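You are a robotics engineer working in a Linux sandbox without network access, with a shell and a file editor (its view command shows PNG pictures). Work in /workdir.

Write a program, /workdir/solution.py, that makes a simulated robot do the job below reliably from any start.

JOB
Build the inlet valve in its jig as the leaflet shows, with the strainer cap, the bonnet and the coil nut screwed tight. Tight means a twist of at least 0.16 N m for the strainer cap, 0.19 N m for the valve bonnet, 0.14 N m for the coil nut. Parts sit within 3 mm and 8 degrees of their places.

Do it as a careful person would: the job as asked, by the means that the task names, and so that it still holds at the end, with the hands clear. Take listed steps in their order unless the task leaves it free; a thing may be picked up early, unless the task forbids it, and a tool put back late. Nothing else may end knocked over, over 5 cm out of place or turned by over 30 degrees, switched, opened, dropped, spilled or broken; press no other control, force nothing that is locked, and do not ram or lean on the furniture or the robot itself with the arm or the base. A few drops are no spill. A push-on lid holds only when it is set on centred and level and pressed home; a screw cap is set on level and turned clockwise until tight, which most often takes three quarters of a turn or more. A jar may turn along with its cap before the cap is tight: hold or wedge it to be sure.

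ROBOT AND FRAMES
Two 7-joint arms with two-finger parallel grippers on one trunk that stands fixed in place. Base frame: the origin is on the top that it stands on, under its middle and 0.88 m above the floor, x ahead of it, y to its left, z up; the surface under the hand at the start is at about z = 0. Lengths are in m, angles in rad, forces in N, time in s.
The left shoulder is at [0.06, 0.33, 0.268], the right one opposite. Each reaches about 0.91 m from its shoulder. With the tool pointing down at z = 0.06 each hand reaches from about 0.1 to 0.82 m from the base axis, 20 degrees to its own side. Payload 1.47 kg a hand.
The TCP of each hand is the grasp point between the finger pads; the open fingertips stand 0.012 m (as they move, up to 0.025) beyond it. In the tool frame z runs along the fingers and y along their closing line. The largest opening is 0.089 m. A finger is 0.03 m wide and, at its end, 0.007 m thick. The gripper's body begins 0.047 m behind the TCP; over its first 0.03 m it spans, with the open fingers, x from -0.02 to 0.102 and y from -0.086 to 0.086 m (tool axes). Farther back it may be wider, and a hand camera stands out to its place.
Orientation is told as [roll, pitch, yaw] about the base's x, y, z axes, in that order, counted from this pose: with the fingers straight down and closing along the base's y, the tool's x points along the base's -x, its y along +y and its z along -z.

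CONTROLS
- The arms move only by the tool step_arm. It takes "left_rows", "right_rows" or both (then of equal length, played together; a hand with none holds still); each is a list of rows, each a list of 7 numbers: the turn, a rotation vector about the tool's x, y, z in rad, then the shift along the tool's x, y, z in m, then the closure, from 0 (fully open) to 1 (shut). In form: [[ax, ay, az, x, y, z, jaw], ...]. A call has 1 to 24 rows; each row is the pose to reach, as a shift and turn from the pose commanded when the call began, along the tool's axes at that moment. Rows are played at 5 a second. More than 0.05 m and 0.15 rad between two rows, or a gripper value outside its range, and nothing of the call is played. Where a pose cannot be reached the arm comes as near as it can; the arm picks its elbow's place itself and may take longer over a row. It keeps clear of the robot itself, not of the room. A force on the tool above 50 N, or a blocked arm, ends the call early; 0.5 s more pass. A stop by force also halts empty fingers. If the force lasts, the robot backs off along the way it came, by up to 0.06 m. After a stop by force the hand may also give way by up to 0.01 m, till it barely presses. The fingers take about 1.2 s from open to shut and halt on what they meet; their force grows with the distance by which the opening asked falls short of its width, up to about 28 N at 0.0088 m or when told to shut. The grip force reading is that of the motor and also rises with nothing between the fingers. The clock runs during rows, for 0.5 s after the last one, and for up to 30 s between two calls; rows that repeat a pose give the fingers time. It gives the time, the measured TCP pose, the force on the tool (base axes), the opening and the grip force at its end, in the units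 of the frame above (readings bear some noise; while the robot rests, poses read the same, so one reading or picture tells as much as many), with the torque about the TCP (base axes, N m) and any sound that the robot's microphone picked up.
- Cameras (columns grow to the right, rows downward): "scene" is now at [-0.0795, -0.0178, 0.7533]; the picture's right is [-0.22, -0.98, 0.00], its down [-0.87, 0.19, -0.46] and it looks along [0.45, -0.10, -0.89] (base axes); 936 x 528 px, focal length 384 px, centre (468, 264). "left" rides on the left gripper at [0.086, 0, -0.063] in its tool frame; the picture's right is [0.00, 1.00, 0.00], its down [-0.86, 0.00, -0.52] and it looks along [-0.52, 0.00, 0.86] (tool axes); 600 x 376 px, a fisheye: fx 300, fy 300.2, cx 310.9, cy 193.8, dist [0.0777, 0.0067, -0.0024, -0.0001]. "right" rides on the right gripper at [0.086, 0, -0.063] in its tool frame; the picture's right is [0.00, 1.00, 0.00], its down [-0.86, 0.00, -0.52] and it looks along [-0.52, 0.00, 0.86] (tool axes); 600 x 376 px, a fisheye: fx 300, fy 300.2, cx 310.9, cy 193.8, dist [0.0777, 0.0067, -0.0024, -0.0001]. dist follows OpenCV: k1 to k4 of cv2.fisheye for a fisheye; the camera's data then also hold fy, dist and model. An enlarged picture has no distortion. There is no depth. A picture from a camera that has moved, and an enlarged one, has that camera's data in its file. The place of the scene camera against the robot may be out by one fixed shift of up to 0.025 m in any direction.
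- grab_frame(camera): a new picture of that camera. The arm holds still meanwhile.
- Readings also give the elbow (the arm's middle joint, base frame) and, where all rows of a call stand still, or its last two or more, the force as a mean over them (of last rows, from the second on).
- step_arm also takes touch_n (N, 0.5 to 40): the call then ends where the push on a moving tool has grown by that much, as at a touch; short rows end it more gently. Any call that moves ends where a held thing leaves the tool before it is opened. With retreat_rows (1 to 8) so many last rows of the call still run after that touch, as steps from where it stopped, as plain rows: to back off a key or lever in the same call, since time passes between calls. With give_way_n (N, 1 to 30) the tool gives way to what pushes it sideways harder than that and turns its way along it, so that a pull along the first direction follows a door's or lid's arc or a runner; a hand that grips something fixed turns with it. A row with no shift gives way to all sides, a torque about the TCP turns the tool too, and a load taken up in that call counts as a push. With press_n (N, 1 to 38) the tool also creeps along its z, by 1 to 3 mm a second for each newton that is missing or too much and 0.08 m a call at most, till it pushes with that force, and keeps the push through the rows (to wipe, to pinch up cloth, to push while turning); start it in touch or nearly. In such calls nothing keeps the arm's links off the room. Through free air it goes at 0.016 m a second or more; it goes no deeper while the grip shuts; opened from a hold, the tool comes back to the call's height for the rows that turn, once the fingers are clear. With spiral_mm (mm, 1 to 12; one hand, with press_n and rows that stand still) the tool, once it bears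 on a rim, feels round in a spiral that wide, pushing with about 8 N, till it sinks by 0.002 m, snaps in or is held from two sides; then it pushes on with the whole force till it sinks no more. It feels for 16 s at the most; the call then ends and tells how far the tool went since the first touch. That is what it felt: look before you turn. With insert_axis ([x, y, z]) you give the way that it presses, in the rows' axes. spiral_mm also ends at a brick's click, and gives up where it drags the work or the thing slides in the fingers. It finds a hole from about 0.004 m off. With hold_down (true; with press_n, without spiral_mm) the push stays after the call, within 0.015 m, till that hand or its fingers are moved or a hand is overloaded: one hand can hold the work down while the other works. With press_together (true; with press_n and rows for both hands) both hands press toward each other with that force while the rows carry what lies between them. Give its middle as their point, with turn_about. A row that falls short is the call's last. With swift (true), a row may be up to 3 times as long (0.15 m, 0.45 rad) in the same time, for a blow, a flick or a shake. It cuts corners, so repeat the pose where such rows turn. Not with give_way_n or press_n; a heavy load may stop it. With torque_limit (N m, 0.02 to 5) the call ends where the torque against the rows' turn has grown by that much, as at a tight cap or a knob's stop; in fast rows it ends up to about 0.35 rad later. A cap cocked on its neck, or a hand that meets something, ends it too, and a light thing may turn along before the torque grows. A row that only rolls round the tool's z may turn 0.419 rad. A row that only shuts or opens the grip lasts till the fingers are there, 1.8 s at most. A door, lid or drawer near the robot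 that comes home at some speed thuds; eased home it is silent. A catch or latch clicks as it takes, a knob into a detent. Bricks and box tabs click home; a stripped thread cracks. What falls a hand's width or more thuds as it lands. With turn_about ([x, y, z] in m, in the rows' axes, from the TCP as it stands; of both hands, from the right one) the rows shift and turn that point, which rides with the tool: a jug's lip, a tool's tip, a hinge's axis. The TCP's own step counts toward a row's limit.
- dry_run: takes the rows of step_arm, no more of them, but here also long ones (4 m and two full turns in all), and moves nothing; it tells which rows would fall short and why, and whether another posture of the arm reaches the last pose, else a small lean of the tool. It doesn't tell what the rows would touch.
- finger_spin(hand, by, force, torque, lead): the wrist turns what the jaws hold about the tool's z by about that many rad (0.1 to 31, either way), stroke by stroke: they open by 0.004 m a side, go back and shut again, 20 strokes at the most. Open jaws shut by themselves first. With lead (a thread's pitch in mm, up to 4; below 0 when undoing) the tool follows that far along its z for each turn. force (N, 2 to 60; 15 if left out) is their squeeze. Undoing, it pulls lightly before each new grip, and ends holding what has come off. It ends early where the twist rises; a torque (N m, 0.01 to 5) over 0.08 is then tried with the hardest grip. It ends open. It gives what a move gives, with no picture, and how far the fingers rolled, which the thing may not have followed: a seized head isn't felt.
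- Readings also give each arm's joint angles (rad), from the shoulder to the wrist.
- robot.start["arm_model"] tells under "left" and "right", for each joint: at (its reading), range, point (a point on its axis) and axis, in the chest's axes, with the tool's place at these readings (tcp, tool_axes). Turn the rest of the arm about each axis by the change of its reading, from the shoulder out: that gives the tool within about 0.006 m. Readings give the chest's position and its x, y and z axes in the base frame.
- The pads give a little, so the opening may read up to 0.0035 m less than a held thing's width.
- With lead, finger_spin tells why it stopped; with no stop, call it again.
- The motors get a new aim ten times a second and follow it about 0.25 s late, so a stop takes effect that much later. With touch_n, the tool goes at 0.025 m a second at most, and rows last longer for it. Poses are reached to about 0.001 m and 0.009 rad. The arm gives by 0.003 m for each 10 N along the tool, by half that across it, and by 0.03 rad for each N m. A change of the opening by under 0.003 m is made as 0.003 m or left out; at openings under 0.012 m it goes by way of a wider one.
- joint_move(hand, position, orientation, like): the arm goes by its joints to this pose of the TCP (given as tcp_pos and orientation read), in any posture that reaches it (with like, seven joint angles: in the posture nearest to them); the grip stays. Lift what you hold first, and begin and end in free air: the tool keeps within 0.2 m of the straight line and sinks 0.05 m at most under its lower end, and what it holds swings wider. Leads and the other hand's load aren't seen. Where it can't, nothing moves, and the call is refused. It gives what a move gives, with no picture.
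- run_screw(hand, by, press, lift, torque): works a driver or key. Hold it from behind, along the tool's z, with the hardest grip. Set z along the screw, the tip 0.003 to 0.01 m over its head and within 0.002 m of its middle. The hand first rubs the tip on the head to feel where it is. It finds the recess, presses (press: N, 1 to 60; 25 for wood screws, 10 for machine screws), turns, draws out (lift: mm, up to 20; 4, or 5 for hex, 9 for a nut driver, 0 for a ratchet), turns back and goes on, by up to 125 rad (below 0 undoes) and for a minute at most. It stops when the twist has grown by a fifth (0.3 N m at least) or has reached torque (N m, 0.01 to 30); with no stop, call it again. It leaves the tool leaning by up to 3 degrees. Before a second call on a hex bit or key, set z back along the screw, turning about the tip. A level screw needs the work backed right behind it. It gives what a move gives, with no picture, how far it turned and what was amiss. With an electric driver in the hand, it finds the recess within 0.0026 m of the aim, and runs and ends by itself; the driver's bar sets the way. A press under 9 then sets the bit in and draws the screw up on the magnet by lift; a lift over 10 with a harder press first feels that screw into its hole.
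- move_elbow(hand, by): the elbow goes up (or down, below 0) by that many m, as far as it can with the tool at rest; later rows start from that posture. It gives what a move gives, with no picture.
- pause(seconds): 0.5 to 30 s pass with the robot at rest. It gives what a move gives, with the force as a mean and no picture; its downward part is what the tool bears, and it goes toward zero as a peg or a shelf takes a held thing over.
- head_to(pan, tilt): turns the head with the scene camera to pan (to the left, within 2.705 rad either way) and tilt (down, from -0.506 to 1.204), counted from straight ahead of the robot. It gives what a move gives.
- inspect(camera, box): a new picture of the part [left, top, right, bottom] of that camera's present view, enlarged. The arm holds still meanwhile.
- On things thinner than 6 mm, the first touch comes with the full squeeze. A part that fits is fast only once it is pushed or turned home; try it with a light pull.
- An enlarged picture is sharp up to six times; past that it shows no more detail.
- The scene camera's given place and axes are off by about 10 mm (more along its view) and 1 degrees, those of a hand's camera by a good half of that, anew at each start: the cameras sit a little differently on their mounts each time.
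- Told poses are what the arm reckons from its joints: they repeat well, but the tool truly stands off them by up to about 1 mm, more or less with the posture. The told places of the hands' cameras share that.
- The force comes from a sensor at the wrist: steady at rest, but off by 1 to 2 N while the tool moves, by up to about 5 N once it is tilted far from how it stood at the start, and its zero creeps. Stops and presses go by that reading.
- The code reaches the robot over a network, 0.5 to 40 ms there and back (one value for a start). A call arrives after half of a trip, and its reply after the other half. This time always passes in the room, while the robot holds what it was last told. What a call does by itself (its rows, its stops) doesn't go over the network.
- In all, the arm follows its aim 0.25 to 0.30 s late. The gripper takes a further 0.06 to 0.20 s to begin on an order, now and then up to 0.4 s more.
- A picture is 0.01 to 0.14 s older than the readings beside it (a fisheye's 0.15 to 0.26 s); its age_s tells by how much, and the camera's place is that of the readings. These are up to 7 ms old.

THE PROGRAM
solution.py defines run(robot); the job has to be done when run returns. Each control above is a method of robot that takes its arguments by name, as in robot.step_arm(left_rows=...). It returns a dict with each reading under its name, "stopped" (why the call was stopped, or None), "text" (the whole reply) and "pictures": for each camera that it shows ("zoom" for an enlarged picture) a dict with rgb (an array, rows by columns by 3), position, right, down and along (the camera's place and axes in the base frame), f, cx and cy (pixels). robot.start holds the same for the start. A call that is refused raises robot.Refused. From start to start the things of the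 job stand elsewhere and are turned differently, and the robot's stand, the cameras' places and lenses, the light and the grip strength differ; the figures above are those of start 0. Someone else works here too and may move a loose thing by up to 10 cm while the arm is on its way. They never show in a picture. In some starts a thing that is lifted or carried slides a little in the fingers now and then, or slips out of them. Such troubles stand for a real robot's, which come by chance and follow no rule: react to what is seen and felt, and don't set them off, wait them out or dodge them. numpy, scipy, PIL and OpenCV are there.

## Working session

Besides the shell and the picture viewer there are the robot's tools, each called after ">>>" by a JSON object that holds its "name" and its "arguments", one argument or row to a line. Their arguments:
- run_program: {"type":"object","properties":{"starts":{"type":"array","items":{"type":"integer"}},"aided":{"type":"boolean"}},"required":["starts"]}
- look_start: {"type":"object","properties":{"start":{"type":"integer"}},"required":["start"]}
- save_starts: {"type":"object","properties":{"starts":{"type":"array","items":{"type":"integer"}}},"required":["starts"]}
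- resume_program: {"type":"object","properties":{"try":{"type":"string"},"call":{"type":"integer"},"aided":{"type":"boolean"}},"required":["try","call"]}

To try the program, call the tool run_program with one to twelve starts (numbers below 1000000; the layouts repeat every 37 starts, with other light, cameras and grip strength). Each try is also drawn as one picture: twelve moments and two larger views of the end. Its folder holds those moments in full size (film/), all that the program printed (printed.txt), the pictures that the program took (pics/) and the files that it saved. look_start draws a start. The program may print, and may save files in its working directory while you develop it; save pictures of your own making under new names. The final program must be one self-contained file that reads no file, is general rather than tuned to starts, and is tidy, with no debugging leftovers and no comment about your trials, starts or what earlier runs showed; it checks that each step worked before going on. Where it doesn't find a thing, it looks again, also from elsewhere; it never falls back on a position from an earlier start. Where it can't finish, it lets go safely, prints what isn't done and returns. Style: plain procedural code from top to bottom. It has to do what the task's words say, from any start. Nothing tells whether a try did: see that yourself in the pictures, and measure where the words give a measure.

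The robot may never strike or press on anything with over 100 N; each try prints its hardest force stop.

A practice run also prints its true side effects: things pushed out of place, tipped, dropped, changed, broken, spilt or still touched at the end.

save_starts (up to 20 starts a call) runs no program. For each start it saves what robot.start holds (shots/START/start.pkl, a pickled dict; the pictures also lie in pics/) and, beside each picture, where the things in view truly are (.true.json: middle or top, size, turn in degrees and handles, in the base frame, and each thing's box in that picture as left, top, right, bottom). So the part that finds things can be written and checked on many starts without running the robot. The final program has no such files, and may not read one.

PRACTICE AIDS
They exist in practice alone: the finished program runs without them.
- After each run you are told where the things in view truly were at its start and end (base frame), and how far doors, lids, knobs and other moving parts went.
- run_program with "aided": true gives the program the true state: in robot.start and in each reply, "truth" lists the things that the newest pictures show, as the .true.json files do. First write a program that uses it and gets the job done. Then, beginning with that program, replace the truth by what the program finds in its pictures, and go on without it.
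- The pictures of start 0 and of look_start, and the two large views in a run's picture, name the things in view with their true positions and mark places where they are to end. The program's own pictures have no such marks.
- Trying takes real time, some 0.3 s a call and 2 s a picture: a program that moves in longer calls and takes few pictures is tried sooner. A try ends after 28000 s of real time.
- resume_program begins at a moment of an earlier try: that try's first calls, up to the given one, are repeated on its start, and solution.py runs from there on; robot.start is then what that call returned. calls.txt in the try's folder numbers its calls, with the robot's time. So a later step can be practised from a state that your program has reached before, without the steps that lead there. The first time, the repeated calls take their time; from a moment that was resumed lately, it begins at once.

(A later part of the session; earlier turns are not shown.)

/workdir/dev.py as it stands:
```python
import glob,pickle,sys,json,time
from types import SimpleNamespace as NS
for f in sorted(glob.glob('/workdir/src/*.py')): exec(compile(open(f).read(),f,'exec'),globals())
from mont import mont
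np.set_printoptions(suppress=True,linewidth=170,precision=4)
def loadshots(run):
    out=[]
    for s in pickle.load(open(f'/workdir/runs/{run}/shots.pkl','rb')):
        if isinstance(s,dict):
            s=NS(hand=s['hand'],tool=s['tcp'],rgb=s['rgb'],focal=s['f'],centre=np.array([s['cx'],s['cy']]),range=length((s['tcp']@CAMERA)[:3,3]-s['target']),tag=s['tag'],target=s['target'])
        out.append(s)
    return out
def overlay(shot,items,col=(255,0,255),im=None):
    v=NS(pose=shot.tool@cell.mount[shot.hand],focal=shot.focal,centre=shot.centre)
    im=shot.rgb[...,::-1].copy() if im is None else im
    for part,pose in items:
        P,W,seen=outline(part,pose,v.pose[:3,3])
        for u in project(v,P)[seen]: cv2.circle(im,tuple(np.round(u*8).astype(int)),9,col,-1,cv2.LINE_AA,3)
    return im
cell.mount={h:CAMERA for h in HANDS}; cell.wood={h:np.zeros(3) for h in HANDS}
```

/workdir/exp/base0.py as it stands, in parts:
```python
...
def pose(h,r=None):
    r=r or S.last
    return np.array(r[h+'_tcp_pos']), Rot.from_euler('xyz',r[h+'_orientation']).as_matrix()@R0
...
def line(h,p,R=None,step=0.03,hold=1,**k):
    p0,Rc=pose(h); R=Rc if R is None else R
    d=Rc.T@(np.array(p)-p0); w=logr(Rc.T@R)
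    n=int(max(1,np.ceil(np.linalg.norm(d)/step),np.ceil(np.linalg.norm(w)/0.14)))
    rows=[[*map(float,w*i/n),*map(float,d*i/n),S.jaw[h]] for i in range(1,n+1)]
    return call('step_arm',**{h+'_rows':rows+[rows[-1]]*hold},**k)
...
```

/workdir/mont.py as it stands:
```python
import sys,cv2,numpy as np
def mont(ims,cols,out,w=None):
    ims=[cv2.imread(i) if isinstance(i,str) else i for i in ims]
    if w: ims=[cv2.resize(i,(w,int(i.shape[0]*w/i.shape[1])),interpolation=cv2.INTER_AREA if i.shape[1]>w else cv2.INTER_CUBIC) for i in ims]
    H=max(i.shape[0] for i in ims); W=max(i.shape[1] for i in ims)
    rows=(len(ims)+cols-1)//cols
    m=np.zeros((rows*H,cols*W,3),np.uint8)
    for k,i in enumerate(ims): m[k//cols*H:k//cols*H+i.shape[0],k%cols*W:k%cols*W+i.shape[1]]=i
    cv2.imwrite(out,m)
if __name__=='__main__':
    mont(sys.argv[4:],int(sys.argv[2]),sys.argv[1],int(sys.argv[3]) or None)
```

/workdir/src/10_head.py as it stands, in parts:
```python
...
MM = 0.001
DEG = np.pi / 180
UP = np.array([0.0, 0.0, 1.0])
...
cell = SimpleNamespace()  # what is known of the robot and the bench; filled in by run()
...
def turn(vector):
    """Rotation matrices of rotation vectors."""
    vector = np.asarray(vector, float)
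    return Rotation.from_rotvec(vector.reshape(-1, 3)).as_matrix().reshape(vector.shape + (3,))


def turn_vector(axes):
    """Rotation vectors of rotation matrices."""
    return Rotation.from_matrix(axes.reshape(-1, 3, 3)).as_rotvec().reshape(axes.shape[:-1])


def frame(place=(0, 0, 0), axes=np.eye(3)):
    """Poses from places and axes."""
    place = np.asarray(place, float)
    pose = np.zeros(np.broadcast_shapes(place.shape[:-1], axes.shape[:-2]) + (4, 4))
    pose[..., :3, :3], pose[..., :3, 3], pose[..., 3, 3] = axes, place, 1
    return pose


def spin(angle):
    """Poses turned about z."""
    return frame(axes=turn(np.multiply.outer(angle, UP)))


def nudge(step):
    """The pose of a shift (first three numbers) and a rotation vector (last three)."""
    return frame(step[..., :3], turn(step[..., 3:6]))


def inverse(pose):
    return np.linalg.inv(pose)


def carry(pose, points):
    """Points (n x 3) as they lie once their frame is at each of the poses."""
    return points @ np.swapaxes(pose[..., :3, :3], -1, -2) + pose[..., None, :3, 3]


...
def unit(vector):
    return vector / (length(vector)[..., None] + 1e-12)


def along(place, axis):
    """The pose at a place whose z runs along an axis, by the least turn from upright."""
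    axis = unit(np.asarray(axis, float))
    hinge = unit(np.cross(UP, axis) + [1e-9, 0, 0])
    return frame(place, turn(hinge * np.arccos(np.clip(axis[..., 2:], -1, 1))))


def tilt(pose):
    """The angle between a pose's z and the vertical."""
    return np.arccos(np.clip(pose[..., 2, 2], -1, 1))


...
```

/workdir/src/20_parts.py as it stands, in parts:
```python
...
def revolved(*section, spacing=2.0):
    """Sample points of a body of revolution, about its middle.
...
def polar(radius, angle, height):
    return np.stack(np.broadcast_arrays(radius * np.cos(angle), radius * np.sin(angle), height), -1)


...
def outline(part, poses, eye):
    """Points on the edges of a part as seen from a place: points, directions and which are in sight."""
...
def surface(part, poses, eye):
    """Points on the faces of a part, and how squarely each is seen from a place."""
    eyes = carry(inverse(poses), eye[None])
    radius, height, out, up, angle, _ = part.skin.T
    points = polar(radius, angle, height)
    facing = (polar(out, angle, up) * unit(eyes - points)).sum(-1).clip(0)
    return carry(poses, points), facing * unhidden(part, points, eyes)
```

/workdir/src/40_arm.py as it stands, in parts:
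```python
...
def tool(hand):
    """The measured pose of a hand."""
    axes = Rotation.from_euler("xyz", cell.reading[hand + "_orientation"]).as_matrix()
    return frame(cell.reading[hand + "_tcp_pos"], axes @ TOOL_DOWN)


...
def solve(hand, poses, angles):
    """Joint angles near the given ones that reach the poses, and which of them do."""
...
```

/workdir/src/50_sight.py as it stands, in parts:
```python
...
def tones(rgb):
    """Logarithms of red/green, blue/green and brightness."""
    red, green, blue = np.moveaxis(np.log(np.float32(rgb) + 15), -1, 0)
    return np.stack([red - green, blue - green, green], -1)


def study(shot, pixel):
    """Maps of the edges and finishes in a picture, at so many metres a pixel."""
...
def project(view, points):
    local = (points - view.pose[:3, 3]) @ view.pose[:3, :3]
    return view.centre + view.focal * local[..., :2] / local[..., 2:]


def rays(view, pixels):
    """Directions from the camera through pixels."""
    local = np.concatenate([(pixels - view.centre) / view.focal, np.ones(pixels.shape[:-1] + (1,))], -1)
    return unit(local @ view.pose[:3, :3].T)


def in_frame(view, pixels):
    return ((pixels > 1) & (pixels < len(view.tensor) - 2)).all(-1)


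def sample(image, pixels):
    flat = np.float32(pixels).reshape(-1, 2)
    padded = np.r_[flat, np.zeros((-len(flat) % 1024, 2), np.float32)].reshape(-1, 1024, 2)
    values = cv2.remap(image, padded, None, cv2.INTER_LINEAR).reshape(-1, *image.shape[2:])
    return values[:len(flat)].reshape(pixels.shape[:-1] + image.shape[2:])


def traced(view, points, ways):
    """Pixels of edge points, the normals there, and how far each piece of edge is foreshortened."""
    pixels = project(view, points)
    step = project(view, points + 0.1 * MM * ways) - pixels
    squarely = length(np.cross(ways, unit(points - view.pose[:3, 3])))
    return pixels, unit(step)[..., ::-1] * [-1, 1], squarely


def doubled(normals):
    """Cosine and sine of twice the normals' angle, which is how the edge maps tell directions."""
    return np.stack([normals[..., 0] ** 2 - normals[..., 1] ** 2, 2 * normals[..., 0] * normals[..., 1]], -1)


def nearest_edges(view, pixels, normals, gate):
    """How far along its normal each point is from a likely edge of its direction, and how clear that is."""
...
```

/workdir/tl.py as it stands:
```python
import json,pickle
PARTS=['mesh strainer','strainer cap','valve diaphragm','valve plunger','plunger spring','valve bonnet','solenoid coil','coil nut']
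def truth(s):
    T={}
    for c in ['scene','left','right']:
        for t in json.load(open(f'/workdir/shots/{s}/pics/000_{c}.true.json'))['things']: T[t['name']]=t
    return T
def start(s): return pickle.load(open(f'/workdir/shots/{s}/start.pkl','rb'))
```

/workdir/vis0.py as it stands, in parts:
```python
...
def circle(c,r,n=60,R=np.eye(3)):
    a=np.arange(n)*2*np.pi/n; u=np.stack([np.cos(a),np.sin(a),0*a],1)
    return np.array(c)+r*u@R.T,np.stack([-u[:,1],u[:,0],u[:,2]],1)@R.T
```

View /workdir/pics/a.png

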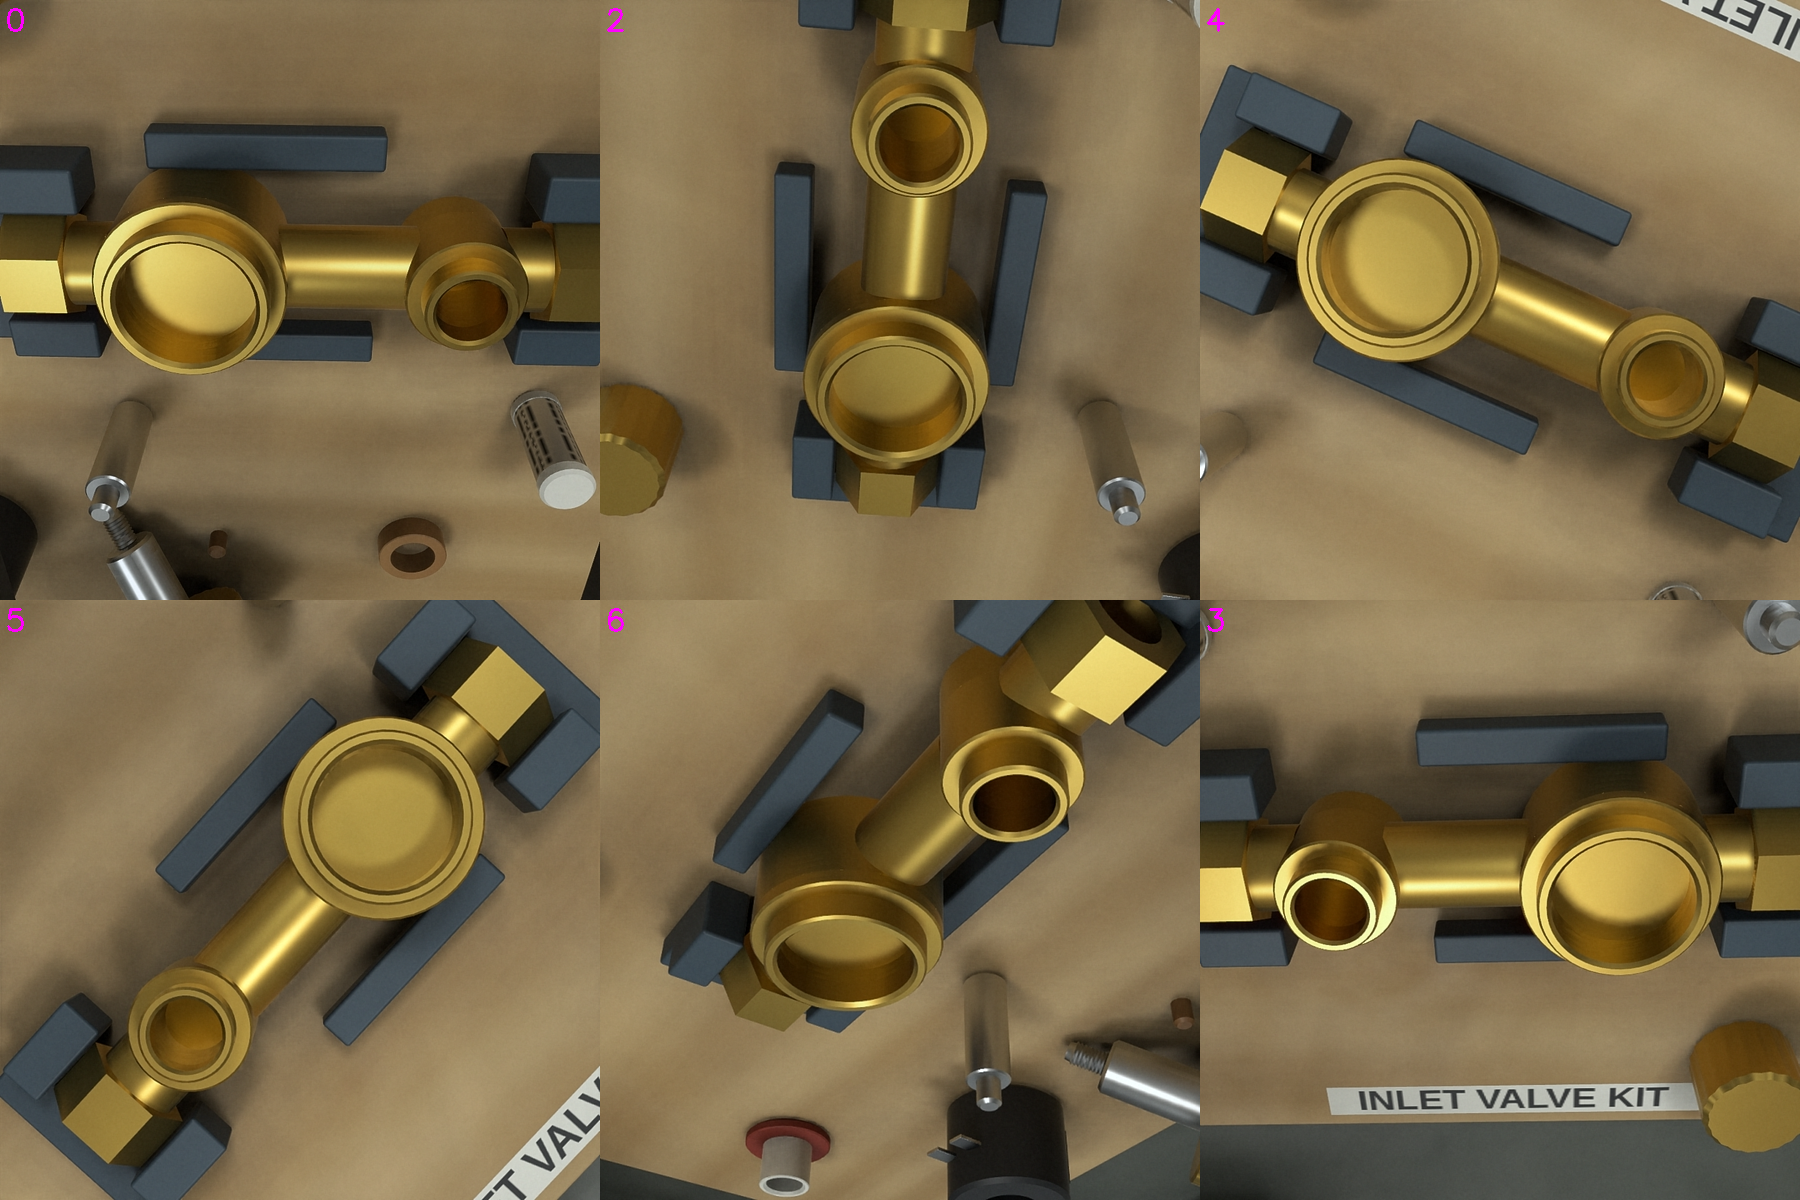

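```bash
cd /workdir; cat > src/52_fit.py <<'E'


# ---------------------------------------------------------------- fitting outlines

def best_shifts(view, pixels, layers, weights, reach):
    """For each pattern of weighted pixels in the view's maps, the shift that matches best, and how well."""
    side = 2 * reach + 1
    padded = np.pad(view.maps, ((0, 0), (reach, reach), (reach, reach)))
    windows = np.lib.stride_tricks.sliding_window_view(padded, (side, side), (1, 2))
    shifts, matches = [], []
    for spots, weight in zip(pixels, np.float32(weights * in_frame(view, pixels))):
        used = weight != 0
        columns, rows = spots[used].round().astype(int).T
        match = weight[used] @ windows[layers[used], rows, columns].reshape(-1, side * side)
        shifts.append(np.divmod(match.argmax(), side)[::-1])
        matches.append(match.max())
    return np.array(shifts) - reach, np.array(matches)


def slide(part, poses, view, reach):
    """Each pose slid sideways, by so many pixels at most, to where it looks most like the picture."""
    eye = view.pose[:3, 3]
    points, ways, seen = outline(part, poses, eye)
    pixels, normals, squarely = traced(view, points, ways)
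    edges = doubled(normals) * shares(seen * squarely)[..., None]
    skin, facing = surface(part, poses, eye)
    layers = np.r_[np.repeat([0, 1], points.shape[1]), 2 + part.skin[:, 5].astype(int)]
    shifts, matches = best_shifts(view, np.concatenate([pixels, pixels, project(view, skin)], 1), layers,
                                  np.c_[edges[..., 0], edges[..., 1], 0.4 * shares(facing)], reach)
    ray = rays(view, project(view, poses[:, :3, 3]) + shifts)
    return frame(eye + ray * (poses[:, 2:3, 3] - eye[2]) / ray[:, 2:], poses[:, :3, :3]), matches


def shares(weights):
    return weights / (weights.sum(-1, keepdims=True) + 1e-9)


def refine(part, poses, views, leeway, gates=(2.5, 2, 1.5, 1.5), anchors=None):
    """Poses drawn to the edges in the views; leeway is how freely they shift and turn from their anchors."""
    anchors = poses if anchors is None else anchors
    for gate in gates:
        places, axes = poses[:, :3, 3], poses[:, :3, :3]
        back = np.c_[anchors[:, :3, 3] - places, turn_vector(anchors[:, :3, :3] @ np.swapaxes(axes, 1, 2))]
        normal, pull = np.diag(1 / leeway ** 2), back / leeway ** 2
        for view in views:
            points, ways, seen = outline(part, poses, view.pose[:3, 3])
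            pixels, normals, squarely = traced(view, points, ways)
            offsets, clarity = nearest_edges(view, pixels, normals, gate)
            planes = np.concatenate([view.focal * normals, ((view.centre - pixels) * normals).sum(-1)[..., None]], -1)
            planes = planes @ view.pose[:3, :3].T / ((points - view.pose[:3, 3]) @ view.pose[:3, 2:3])
            slopes = np.concatenate([planes, np.cross(points - places[:, None], planes)], -1)
            weighted = np.swapaxes(slopes * (clarity * seen * squarely * in_frame(view, pixels))[..., None], 1, 2)
            normal, pull = normal + weighted @ slopes, pull + (weighted @ offsets[..., None])[..., 0]
        step = np.linalg.solve(normal, pull[..., None])[..., 0]
        poses = frame(places + step[:, :3], turn(step[:, 3:]) @ axes)
    return poses


def likeness(part, poses, view):
    """For each pose, the share of its edges and the share of its colours that the view bears out."""
    points, ways, seen = outline(part, poses, view.pose[:3, 3])
    pixels, normals, squarely = traced(view, points, ways)
    clarity = nearest_edges(view, pixels, normals, 1.5)[1]
    skin, facing = surface(part, poses, view.pose[:3, 3])
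    spots = project(view, skin)
    columns, rows = np.moveaxis(spots.round().astype(int).clip(0, len(view.tensor) - 1), -1, 0)
    colours = view.maps[2 + part.skin[:, 5].astype(int), rows, columns]
    return ((clarity * shares(seen * squarely * in_frame(view, pixels))).sum(-1),
            (colours * shares(facing * in_frame(view, spots))).sum(-1))
E
cat > prof.py <<'E'
from dev import *
from scipy.optimize import least_squares
PR=dict(
big=[(0,22,'brass'),(0,0),(24,0),(24,26),(20,26),(20,34.3),(19.35,35),(17.75,35),(17,34.3),(17,22)],
small=[(0,10,'brass'),(0,0),(14.5,0),(14.5,26),(11.2,26),(11.2,34.3),(10.57,35),(9.19,35),(8.5,34.3),(8.5,10)])
def calib(S,PR,verbose=True):
    parts=[revolved(*PR[k]) for k in('big','small')]
    V=[s for s in S if s.tag=='valve']; h=V[0].hand; cell.mount[h]=CAMERA
    cell.wood[h]=np.median(np.vstack([tones(s.rgb).reshape(-1,3)[::50] for s in V]),0)
    c=V[0].target; obs=[]
    for s in V:
        v0,v1,v2=[study(s,p*MM) for p in(1,.5,.25)]; o=[]; d=np.zeros(3)
        for part,dy,reach in zip(parts,(-0.028,0.040),(16,5)):
            p0=frame([[c[0],c[1]+dy,0.047-part.half]]+d)
            p,m=slide(part,p0,v0,reach); d=p[0,:3,3]-p0[0,:3,3]
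            lw=np.array([5*MM]*3+[2*DEG]*3)
            p=refine(part,p,[v1],lw); p=refine(part,p,[v2],lw)
            o.append(project(v2,carry(p[0],np.array([[0,0,part.half]])))[0])
        obs.append((v2,s,np.array(o)))
    def res(x):
        P=np.array([[x[6],x[7],x[10]],[x[8],x[9],x[10]]]); r=[]
        for v,s,o in obs:
            v.pose=s.tool@CAMERA@nudge(x[:6]); r.append(((project(v,P)-o)*s.range/v.focal/MM).ravel())
        return np.r_[np.concatenate(r),(x[10]-.047)/MM*0.2]
    r=least_squares(res,np.r_[np.zeros(6),c[0],c[1]-.028,c[0],c[1]+.04,.047],x_scale=1e-3,loss='soft_l1',f_scale=0.3)
    cell.mount[h]=CAMERA@nudge(r.x[:6])
    if verbose: print((r.x*1000).round(2),r.fun.std().round(2),abs(r.fun).max().round(2),'wood',cell.wood[h])
    return [frame([r.x[6+2*i],r.x[7+2*i],r.x[10]-p.half]) for i,p in enumerate(parts)]
def meridian(shots,pose,half,rmax,zr,prof=None,ppm=20,part=None,arc=0):
    rs=np.arange(0,rmax,0.1); zs=np.arange(zr[0],zr[1],0.1); a=np.arange(72)*2*np.pi/72
    acc=np.zeros((len(zs),len(rs))); R,Z=np.meshgrid(rs*MM,zs*MM-half)
    for s in shots:
        v=study(s,0.12*MM); F=np.ascontiguousarray(np.moveaxis(v.maps[:2],0,-1))
        for ai in a:
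            P=carry(pose,polar(R,ai,Z).reshape(-1,3)); W=polar(1,ai+np.pi/2,0)@pose[:3,:3].T
            px,n,sq=traced(v,P,W); acc+=((sample(F,px)*doubled(n)).sum(-1)).reshape(acc.shape)
    acc/=72*len(shots); im=cv2.applyColorMap(np.uint8(np.clip(acc/acc.max(),0,1)[::-1]*255),cv2.COLORMAP_INFERNO)
    im=cv2.resize(im,None,fx=ppm/10,fy=ppm/10)
    for z in range(int(zr[0]),int(zr[1])+1):
        y=int((zr[1]-z-.05)*ppm); cv2.line(im,(0,y),(12 if z%5==0 else 5,y),(255,255,255))
        if z%5==0: cv2.putText(im,str(z),(14,y+4),0,.45,(255,255,255))
    for r in range(int(rmax)+1):
        x=int((r+.05)*ppm); cv2.line(im,(x,0),(x,12 if r%5==0 else 5),(255,255,255))
        if r%5==0: cv2.putText(im,str(r),(x-5,26),0,.45,(255,255,255))
    if prof:
        for c in prof: cv2.circle(im,(int((c[0]+.05)*ppm),int((zr[1]-c[1]-.05)*ppm)),3,(0,255,0),1)
    from scipy.ndimage import maximum_filter
    pk=np.argwhere((acc==maximum_filter(acc,7))&(acc>0.45*acc.max())); pk=pk[np.argsort(-acc[pk[:,0],pk[:,1]])][:14]
    print([(float(rs[j].round(1)),float(zs[i].round(1)),float(acc[i,j].round(2))) for i,j in pk])
    return im
if __name__=='__main__':
    for r in('012_start23','012_start16','012_start4','012_start0','011_start33'):
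        S=loadshots(r); t=time.time(); ports=calib(S,PR); print(time.time()-t)
    V=[s for s in S if s.tag=='valve']
    mont([meridian(V,ports[i],0.0175,26,(-2,38),PR[k]) for i,k in enumerate(PR)],2,'pics/a.png')
E
python3 prof.py
```

```text
[  -0.65    5.26   -0.87   -3.51    8.4    14.2   264.04 -146.32  265.24  -82.17   46.42] 0.53 2.05 wood [ 0.1691 -0.3389  4.9558]
1.073632001876831
[  -9.54   -0.47  -21.     -0.14    9.58  -42.24  264.73 -199.63  262.37 -129.75   47.15] 0.51 1.59 wood [ 0.1482 -0.2835  5.0304]
0.9524044990539551
[  -2.65   -2.77    5.87   -7.82    5.     -4.59  265.5  -147.71  264.72  -80.11   46.6 ] 0.34 0.79 wood [ 0.1847 -0.3483  4.7536]
0.9631826877593994
[  -4.95   -5.66    1.99   -3.2    -8.43  -30.04  265.54 -150.4   263.74  -77.13   44.62] 0.5 1.27 wood [ 0.1658 -0.3353  5.0173]
0.9470393657684326
[   1.59   -2.92    2.56   -5.63  -10.35  -18.74  265.46 -147.76  264.98  -80.     46.91] 0.23 0.86 wood [ 0.1372 -0.29    4.8122]
0.9866642951965332
[(19.3, 34.9, 0.94), (17.7, 35.1, 0.93), (23.6, 27.7, 0.91), (17.2, 33.5, 0.91), (18.0, 32.3, 0.87), (20.2, 28.8, 0.74), (24.0, 24.6, 0.7), (17.9, 22.0, 0.59), (17.1, 21.6, 0.59), (16.7, 23.8, 0.58), (19.5, 19.2, 0.57), (21.6, 24.7, 0.5), (21.3, 22.4, 0.48), (13.4, 24.0, 0.45)]
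[(8.7, 33.9, 0.95), (9.3, 35.1, 0.95), (10.5, 35.0, 0.93), (14.7, 27.8, 0.91), (9.7, 32.5, 0.86), (11.5, 29.3, 0.64), (11.4, 30.8, 0.63), (7.7, 30.2, 0.52), (8.1, 28.9, 0.52), (7.9, 29.3, 0.52), (10.3, 25.7, 0.51)]
```

View /workdir/pics/a.png

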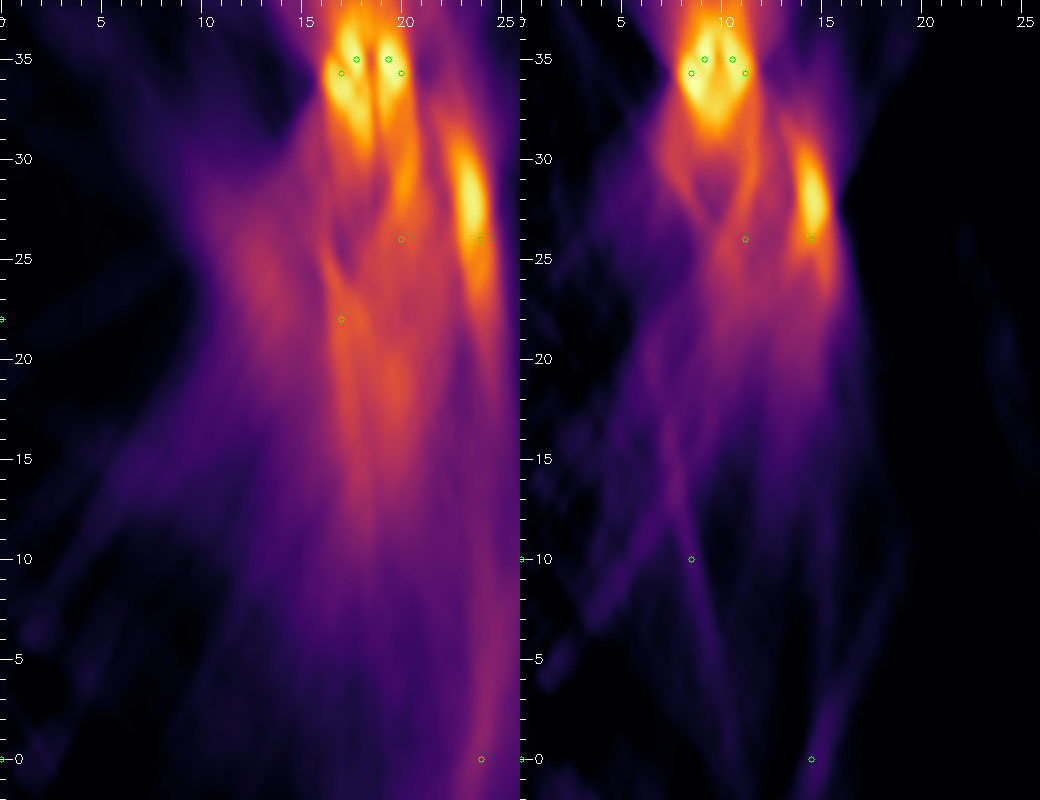

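```bash
cd /workdir; cat > prof2.py <<'E'
from prof import *
def rimfit(prof,items,pixel=0.15,gate=3,sp=1.0):
    """items: (shot,pose). prints per-rim corrections"""
    part=revolved(*prof,spacing=sp); nf=2*len(part.flanks); out=[]
    A={};
    for s,pose in items:
        v=study(s,pixel*MM); P,W,seen=outline(part,pose,v.pose[:3,3]); px,n,sq=traced(v,P,W); off,cl=nearest_edges(v,px,n,gate)
        rad=P-pose[:3,3]; ax=pose[:3,2]; rad=unit(rad-np.outer(rad@ax,ax))
        Jr=((project(v,P+rad*MM)-px)*n).sum(-1); Jz=((project(v,P+ax*MM)-px)*n).sum(-1)
        ok=seen&in_frame(v,px)
        for i in np.flatnonzero(ok):
            if i<nf: k=('f',round(part.flanks[i%(nf//2),0]/MM,1))
            else: k=(round(part.rims[i-nf,0]/MM,2),round((part.rims[i-nf,1]+part.half)/MM,2))
            A.setdefault(k,[]).append((Jr[i],Jz[i],off[i],cl[i]))
    for k,a in A.items():
        a=np.array(a); w=a[:,3]
        if len(a)<6: continue
        J=a[:,:2]*([1,0] if k[0]=='f' else 1)
        d=np.linalg.solve((J*w[:,None]).T@J+np.eye(2)*20,(J*w[:,None]).T@a[:,2])
        print('  ',tuple(map(str,k)),'n',len(a),'clar %.2f'%w.mean(),'->',(np.array([k[1],0])+d if k[0]=='f' else np.array(k)+d).round(2))
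if __name__=='__main__':
    PR['big']=[(0,23,'brass'),(0,0),(24,0),(24,27.3),(23.3,28),(20,28),(20,34.3),(19.35,35),(17.75,35),(16.9,34),(16.9,23)]
    PR['small']=[(0,10,'brass'),(0,0),(15,0),(15,27.3),(14.3,28),(11.2,28),(11.2,34.3),(10.57,35),(9.2,35),(8.4,34),(8.4,10)]
    for r in('012_start23','012_start16','012_start4','012_start0','011_start33'):
        S=loadshots(r); ports=calib(S,PR)
    V=[s for s in S if s.tag=='valve']
    for i,k in enumerate(PR):
        print(k); rimfit(PR[k],[(s,ports[i]) for s in V],gate=2)
    mont([overlay(s,[(revolved(*PR[k]),p) for k,p in zip(PR,ports)]) for s in (V[0],V[6])],2,'pics/a.png',900)
E
python3 prof2.py
```

```text
[   2.17    5.39  -12.63   -4.19   -2.12   13.93  264.16 -148.2   265.27  -80.06   45.73] 0.42 1.42 wood [ 0.1691 -0.3389  4.9558]
[  -9.36   -1.54  -18.83   -3.81    8.95  -26.67  264.35 -199.19  262.94 -130.09   47.4 ] 0.42 1.12 wood [ 0.1482 -0.2835  5.0304]
[  -2.53   -2.51    4.88   -7.08    4.69  -16.35  265.7  -147.82  264.39  -79.87   46.58] 0.3 0.85 wood [ 0.1847 -0.3483  4.7536]
[  -5.32   -6.52    0.15   -7.59   -6.93  -34.31  265.76 -150.13  263.55  -76.87   44.74] 0.49 1.32 wood [ 0.1658 -0.3353  5.0173]
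[   1.47   -3.06    2.12   -6.04   -9.52  -15.19  265.31 -147.76  265.12  -79.9    46.83] 0.15 0.59 wood [ 0.1372 -0.29    4.8122]
big
   ('f', '24.0') n 324 clar 0.65 -> [23.93  0.  ]
   ('f', '20.0') n 72 clar 0.73 -> [19.95  0.  ]
   ('f', '16.9') n 86 clar 0.75 -> [16.83  0.  ]
   ('24.0', '0.0') n 380 clar 0.44 -> [23.92  0.2 ]
   ('24.0', '27.3') n 898 clar 0.68 -> [23.87 27.42]
   ('23.3', '28.0') n 846 clar 0.68 -> [23.45 28.1 ]
   ('20.0', '28.0') n 361 clar 0.69 -> [19.98 28.13]
   ('20.0', '34.3') n 875 clar 0.84 -> [19.95 34.39]
   ('19.35', '35.0') n 847 clar 0.90 -> [19.34 35.07]
   ('17.75', '35.0') n 777 clar 0.88 -> [17.7  35.07]
   ('16.9', '34.0') n 742 clar 0.75 -> [16.78 33.85]
   ('16.9', '23.0') n 438 clar 0.56 -> [16.84 23.38]
small
   ('f', '15.0') n 378 clar 0.49 -> [14.89  0.  ]
   ('f', '11.2') n 84 clar 0.67 -> [11.15  0.  ]
   ('f', '8.4') n 70 clar 0.69 -> [8.37 0.  ]
   ('15.0', '0.0') n 315 clar 0.37 -> [14.93  0.13]
   ('15.0', '27.3') n 574 clar 0.68 -> [14.9  27.41]
   ('14.3', '28.0') n 538 clar 0.69 -> [14.45 28.18]
   ('11.2', '28.0') n 244 clar 0.64 -> [11.12 28.  ]
   ('11.2', '34.3') n 490 clar 0.80 -> [11.16 34.43]
   ('10.57', '35.0') n 462 clar 0.87 -> [10.58 35.18]
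   ('9.2', '35.0') n 399 clar 0.88 -> [ 9.21 35.21]
   ('8.4', '34.0') n 364 clar 0.78 -> [ 8.47 34.13]
   ('8.4', '10.0') n 87 clar 0.56 -> [ 8.49 10.  ]
```

View /workdir/pics/a.png

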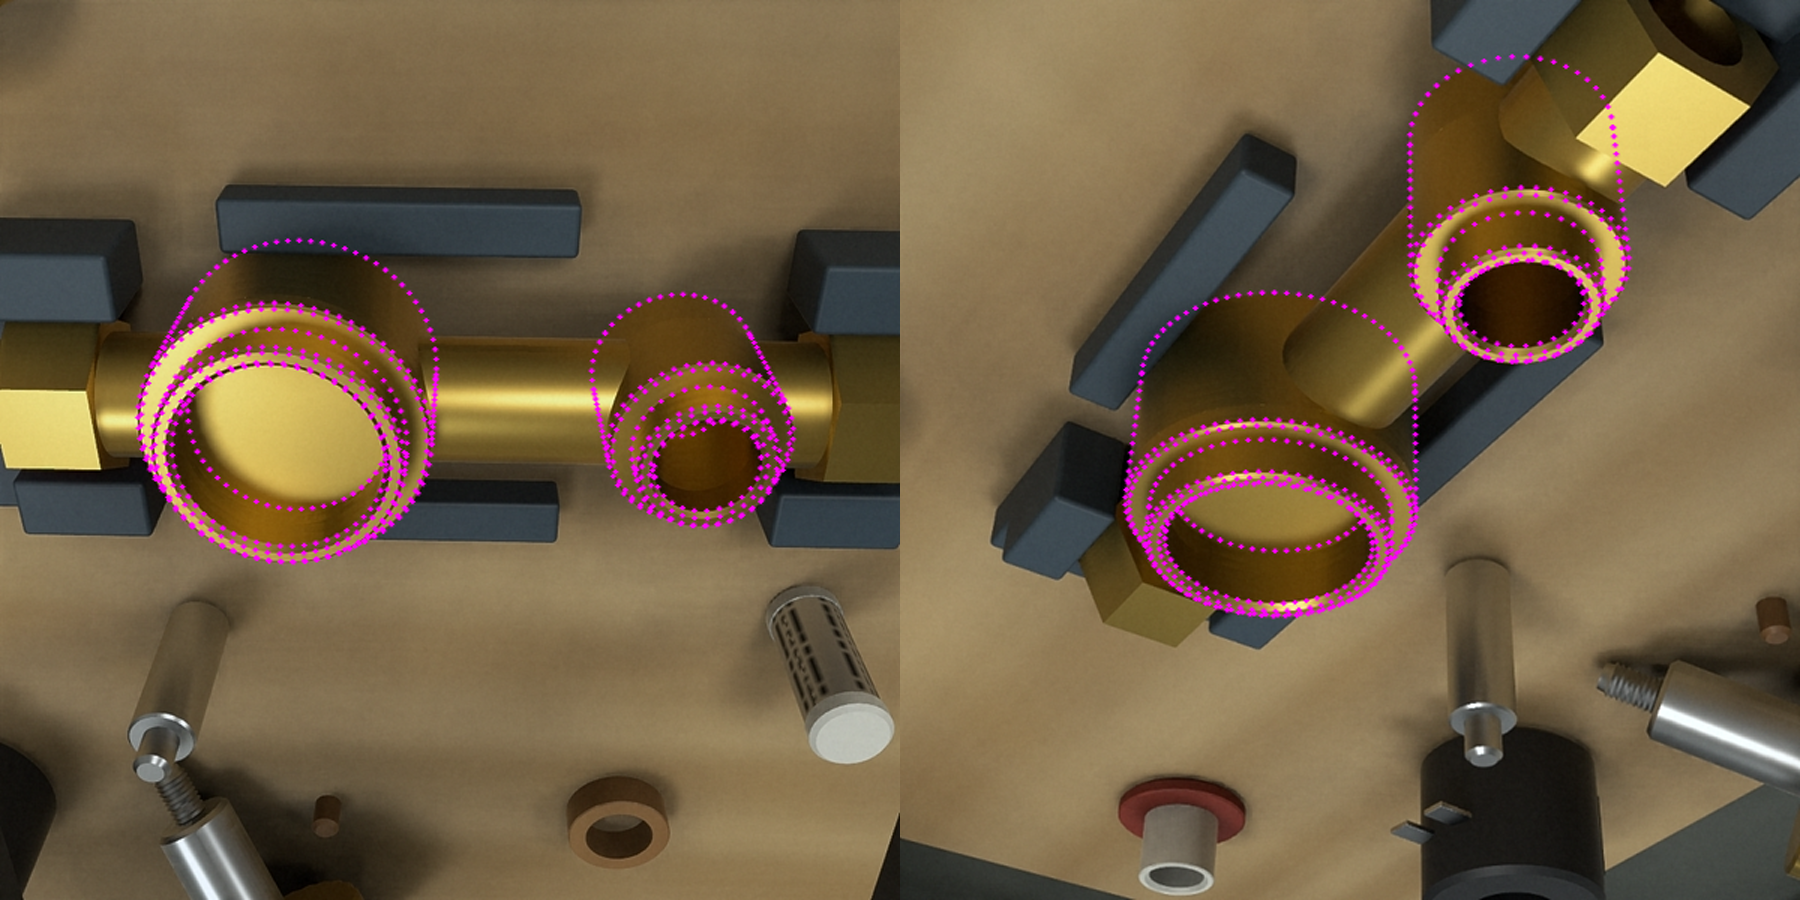

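```bash
cd /workdir; python3 - <<'E'
s=open('prof.py').read()
a=s.index('PR=dict('); b=s.index('def meridian')
new='''PR=dict(
big=[(0,23,'brass'),(0,0),(24,0),(24,27.4),(23.4,28),(20,28),(20,34.4),(19.4,35),(17.7,35),(16.8,33.8),(16.8,23)],
small=[(0,10,'brass'),(0,0),(15,0),(15,27.4),(14.4,28),(11.2,28),(11.2,34.4),(10.6,35),(9.2,35),(8.4,34),(8.4,10)])
def calib(S,PR=PR,verbose=True):
    parts=[revolved(*PR[k]) for k in('big','small')]
    V=[s for s in S if s.tag=='valve']; h=V[0].hand; cell.mount[h]=CAMERA
    cell.wood[h]=np.median(np.vstack([tones(s.rgb).reshape(-1,3)[::50] for s in V]),0)
    c=V[0].target; x=np.r_[np.zeros(6),c[0],c[1]+.006,0.047,0]
    tops=lambda x: carry(frame(x[6:9])@spin(x[9]),np.array([[0,-.034,0],[0,.034,0]]))
    for pixel,reach,depths in((1.2,18,np.arange(-24,25,8)),(0.6,6,[-3,0,3]),(0.3,3,[0]),(0.3,2,[0])):
        obs=[]
        for s in V:
            v=study(s,pixel*MM); o=[]
            for part,top in zip(parts,tops(x)):
                p0=frame(top-part.half*UP+np.outer(depths,unit(top-v.pose[:3,3]))*MM)
                p,m=slide(part,p0,v,reach); p=p[[m.argmax()]]
                p=refine(part,p,[v],np.array([5*pixel*MM]*3+[0.5*DEG]*3))
                o.append(project(v,carry(p[0],np.array([[0,0,part.half]])))[0])
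            obs.append((v,s,np.array(o)))
        def res(x):
            r=[]
            for v,s,o in obs:
                v.pose=s.tool@CAMERA@nudge(x[:6]); r.append(((project(v,tops(x))-o)*s.range/v.focal/MM).ravel())
            return np.r_[np.concatenate(r),(x[8]-.047)/MM*0.2]
        r=least_squares(res,x,x_scale=1e-3,loss='soft_l1',f_scale=0.5*pixel); x=r.x
        cell.mount[h]=CAMERA@nudge(r.x[:6])
        if verbose: print((r.x*1000).round(2),r.fun.std().round(2),abs(r.fun).max().round(2))
    return [frame(t-p.half*UP) for t,p in zip(tops(x),parts)]
'''
s=s[:a]+new+s[b:s.index("    V=[s for s in S if s.tag=='valve']\n    mont")]
open('prof.py','w').write(s)
E
python3 prof.py
```

```text
[   1.58    6.23  -12.35   -0.19    0.98    4.16  264.77 -114.26   45.15   -3.95] 0.35 0.68
[   1.69    4.46  -13.76   -8.68    0.18    4.36  264.75 -114.26   47.03   -3.14] 0.2 0.39
[   1.82    4.82  -13.86   -6.83   -0.3     4.2   264.73 -114.12   46.94   -3.76] 0.17 0.36
[   1.84    4.81  -13.86   -6.88   -0.37    3.29  264.72 -114.12   46.95   -2.95] 0.17 0.37
1.6590487957000732
[  -8.28    0.54  -13.55    6.86    6.42   -7.57  263.67 -164.82   45.46   -3.82] 0.36 1.05
[  -7.79   -1.12  -15.14   -1.76    3.97   -7.09  263.65 -164.79   47.52   -4.08] 0.14 0.33
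[  -7.88   -1.13  -15.23   -1.39    4.32   -8.84  263.68 -164.76   47.45   -1.54] 0.12 0.27
[  -7.88   -1.12  -15.25   -1.34    4.33   -8.25  263.69 -164.76   47.47   -2.04] 0.12 0.28
1.6852312088012695
[  -2.83   -1.71    6.15   -3.35    6.62   18.66  265.05 -113.66   45.52  -13.38] 0.44 0.97
[  -2.74   -2.75    4.78   -8.53    5.42   -4.88  265.13 -113.91   47.05    9.04] 0.19 0.44
[  -2.67   -2.45    4.65   -6.88    5.29   -7.3   265.09 -113.89   46.99   11.17] 0.19 0.46
[  -2.67   -2.45    4.65   -6.89    5.28   -7.28  265.09 -113.89   46.99   11.14] 0.19 0.46
1.675955057144165
[  -3.01   -3.26   18.64    5.29  -14.63    9.2   265.05 -114.01   45.09  -12.93] 0.44 1.44
[  -3.49   -4.61   17.64   -3.13  -12.84   -1.15  265.06 -114.16   47.04   -1.41] 0.16 0.62
[  -3.46   -4.52   17.51   -2.28  -13.03   -3.57  265.05 -114.05   46.97    0.32] 0.13 0.28
[  -3.46   -4.52   17.51   -2.27  -13.03   -3.66  265.05 -114.05   46.97    0.39] 0.13 0.28
1.6969215869903564
[   1.31   -1.94    3.05   -0.59   -8.44  -15.9   265.08 -113.72   45.29    3.03] 0.41 0.86
[   1.38   -3.2     1.58   -7.47   -9.08  -13.9   265.13 -113.8    47.19    0.55] 0.15 0.48
[   1.37   -3.11    1.43   -6.55   -9.09  -16.29  265.14 -113.77   47.05    2.42] 0.08 0.25
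[   1.37   -3.1     1.42   -6.52   -9.09  -16.19  265.15 -113.78   47.06    2.31] 0.08 0.26
1.70798921585083
```

```bash
cd /workdir; cat > prof3.py <<'E'
from prof2 import *
import tl
PP={
'mesh strainer':[(0,0,'white'),(6.6,0),(7.5,0.9),(7.5,4),(7,4,'steel'),(7,32,'white'),(7.5,32),(7.5,35),(6.5,36),(0,36)],
'strainer cap':[(12,0,'brass'),(15.8,0),(15.8,23),(14.7,24),(0,24),(0,21),(12,21)],
'valve diaphragm':[(0,0,'red'),(15,0),(16,1),(16,3.5),(15.5,4),(9,4,'white'),(9,19.5),(8.5,20),(7.5,20),(6.9,19),(6.9,4,'red'),(0,4)],
'valve plunger':[(0,0,'steel'),(5.5,0),(6.5,1),(6.5,33.5),(6,34),(3.4,34),(3.4,41),(2.4,42),(0,42)],
'plunger spring':[(4.7,0,'steel'),(6,0),(6,16),(4.7,16)],
'valve bonnet':[(21,0,'brass'),(24.7,0),(24.7,21),(24,22),(9,22,'steel'),(9,58),(8,59),(3.8,59),(3.8,70),(3,71),(0,71),(0,55,'black'),(7,55),(7,20,'brass'),(9,18),(21,18)],
'solenoid coil':[(10,0,'black'),(20,0),(21,1),(21,35),(20,36),(10,36),(9.7,35.5),(9.7,0.5)],
'coil nut':[(4.3,0,'blue'),(13.8,0),(13.8,13.3),(13.1,14),(4.3,14)],
}
def dirs(step,tmax=180):
    out=[]
    for t in np.arange(0,tmax+1,step)*DEG:
        n=max(1,int(2*np.pi*np.sin(t)/(step*DEG))); out+=[polar(np.sin(t),a,np.cos(t)) for a in np.arange(n)*2*np.pi/n]
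    return np.array(out)
def posefit(part,shots,tr):
    c=np.array(tr['centre']); t=tr['tilt']*DEG
    ax=np.array([polar(np.sin(t),a,np.cos(t)) for a in (np.arange(0,360,6)*DEG if t>0.05 else [0])])
    H=along(np.tile(c,(len(ax),1)),ax); m=sum(slide(part,H,study(s,1*MM),2)[1] for s in shots); p=H[np.argsort(-m)[:4]]
    for px,lw in((.6,3),(.3,2),(.15,1),(.15,1)):
        V=[study(s,px*MM) for s in shots]; p=refine(part,p,V,np.array([lw*MM]*3+[(lw if t>.05 else 0.05)*DEG]*3))
    L=np.mean([likeness(part,p,v) for v in V],0); i=L[0].argmax(); return p[i],L[:,i]
RUNS={'011_start33':33,'012_start23':23,'012_start16':16,'012_start4':4,'012_start0':0}
def load():
    try: return pickle.load(open('cal_cache.pkl','rb'))
    except Exception: pass
    D={}
    for r in RUNS:
        S=loadshots(r); calib(S,verbose=False); 
        for s in S: s.tool=s.tool@cell.mount['right']@inverse(CAMERA); s.wood=cell.wood['right']
        D[r]=S
    pickle.dump(D,open('cal_cache.pkl','wb')); return D
if __name__=='__main__':
    D=load(); cell.mount['right']=CAMERA; ims=[]
    for name in PP:
        if not any(a in name for a in sys.argv[1:]): continue
        part=revolved(*PP[name],spacing=1.5); items=[]
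        for r,st in RUNS.items():
            sh=[s for s in D[r] if s.tag==name]
            if not sh: continue
            cell.wood['right']=sh[0].wood
            tr=tl.truth(st)[name]; p,L=posefit(part,sh,tr); print(name,st,len(sh),(p[:3,3]*1000).round(1),tr['centre'],round(tilt(p)/DEG,1),tr['tilt'],L.round(2))
            items+=[(s,p) for s in sh]
        rimfit(PP[name],items,gate=4)
        k=np.linspace(0,len(items)-1,3).round().astype(int)
        ims+=[overlay(items[i][0],[(part,items[i][1])]) for i in k]
    mont(ims,3,'pics/a.png')
E
python3 prof3.py mesh cap
```

```text
mesh strainer 33 7 [322.2 -45.8  30. ] [0.322, -0.046, 0.03] 0.1 0 [0.46 0.91]
mesh strainer 23 3 [414.6 142.    7.6] [0.415, 0.142, 0.008] 90.0 90 [0.59 0.95]
   ('f', '7.5') n 120 clar 0.76 -> [7.58 0.  ]
   ('f', '7.0') n 382 clar 0.80 -> [7.05 0.  ]
   ('7.5', '0.9') n 235 clar 0.79 -> [7.57 0.96]
   ('7.5', '4.0') n 261 clar 0.79 -> [7.51 4.09]
   ('7.0', '4.0') n 207 clar 0.75 -> [7.13 3.96]
   ('7.0', '32.0') n 87 clar 0.63 -> [ 7.55 31.98]
   ('7.5', '32.0') n 247 clar 0.75 -> [ 7.63 31.98]
   ('7.5', '35.0') n 414 clar 0.69 -> [ 7.68 35.1 ]
   ('6.5', '36.0') n 400 clar 0.67 -> [ 6.66 36.13]
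   ('6.6', '0.0') n 70 clar 0.68 -> [6.74 0.05]
strainer cap 33 2 [ 185.9 -191.    21.8] [0.186, -0.191, 0.024] 0.0 0 [0.49 0.98]
strainer cap 23 2 [133.6 -98.3  16.9] [0.133, -0.098, 0.016] 92.3 90 [0.55 0.93]
   ('f', '15.8') n 184 clar 0.86 -> [15.78  0.  ]
   ('15.8', '0.0') n 135 clar 0.55 -> [15.78 -0.17]
   ('15.8', '23.0') n 305 clar 0.75 -> [15.9  23.12]
   ('14.7', '24.0') n 368 clar 0.77 -> [14.51 24.  ]
```

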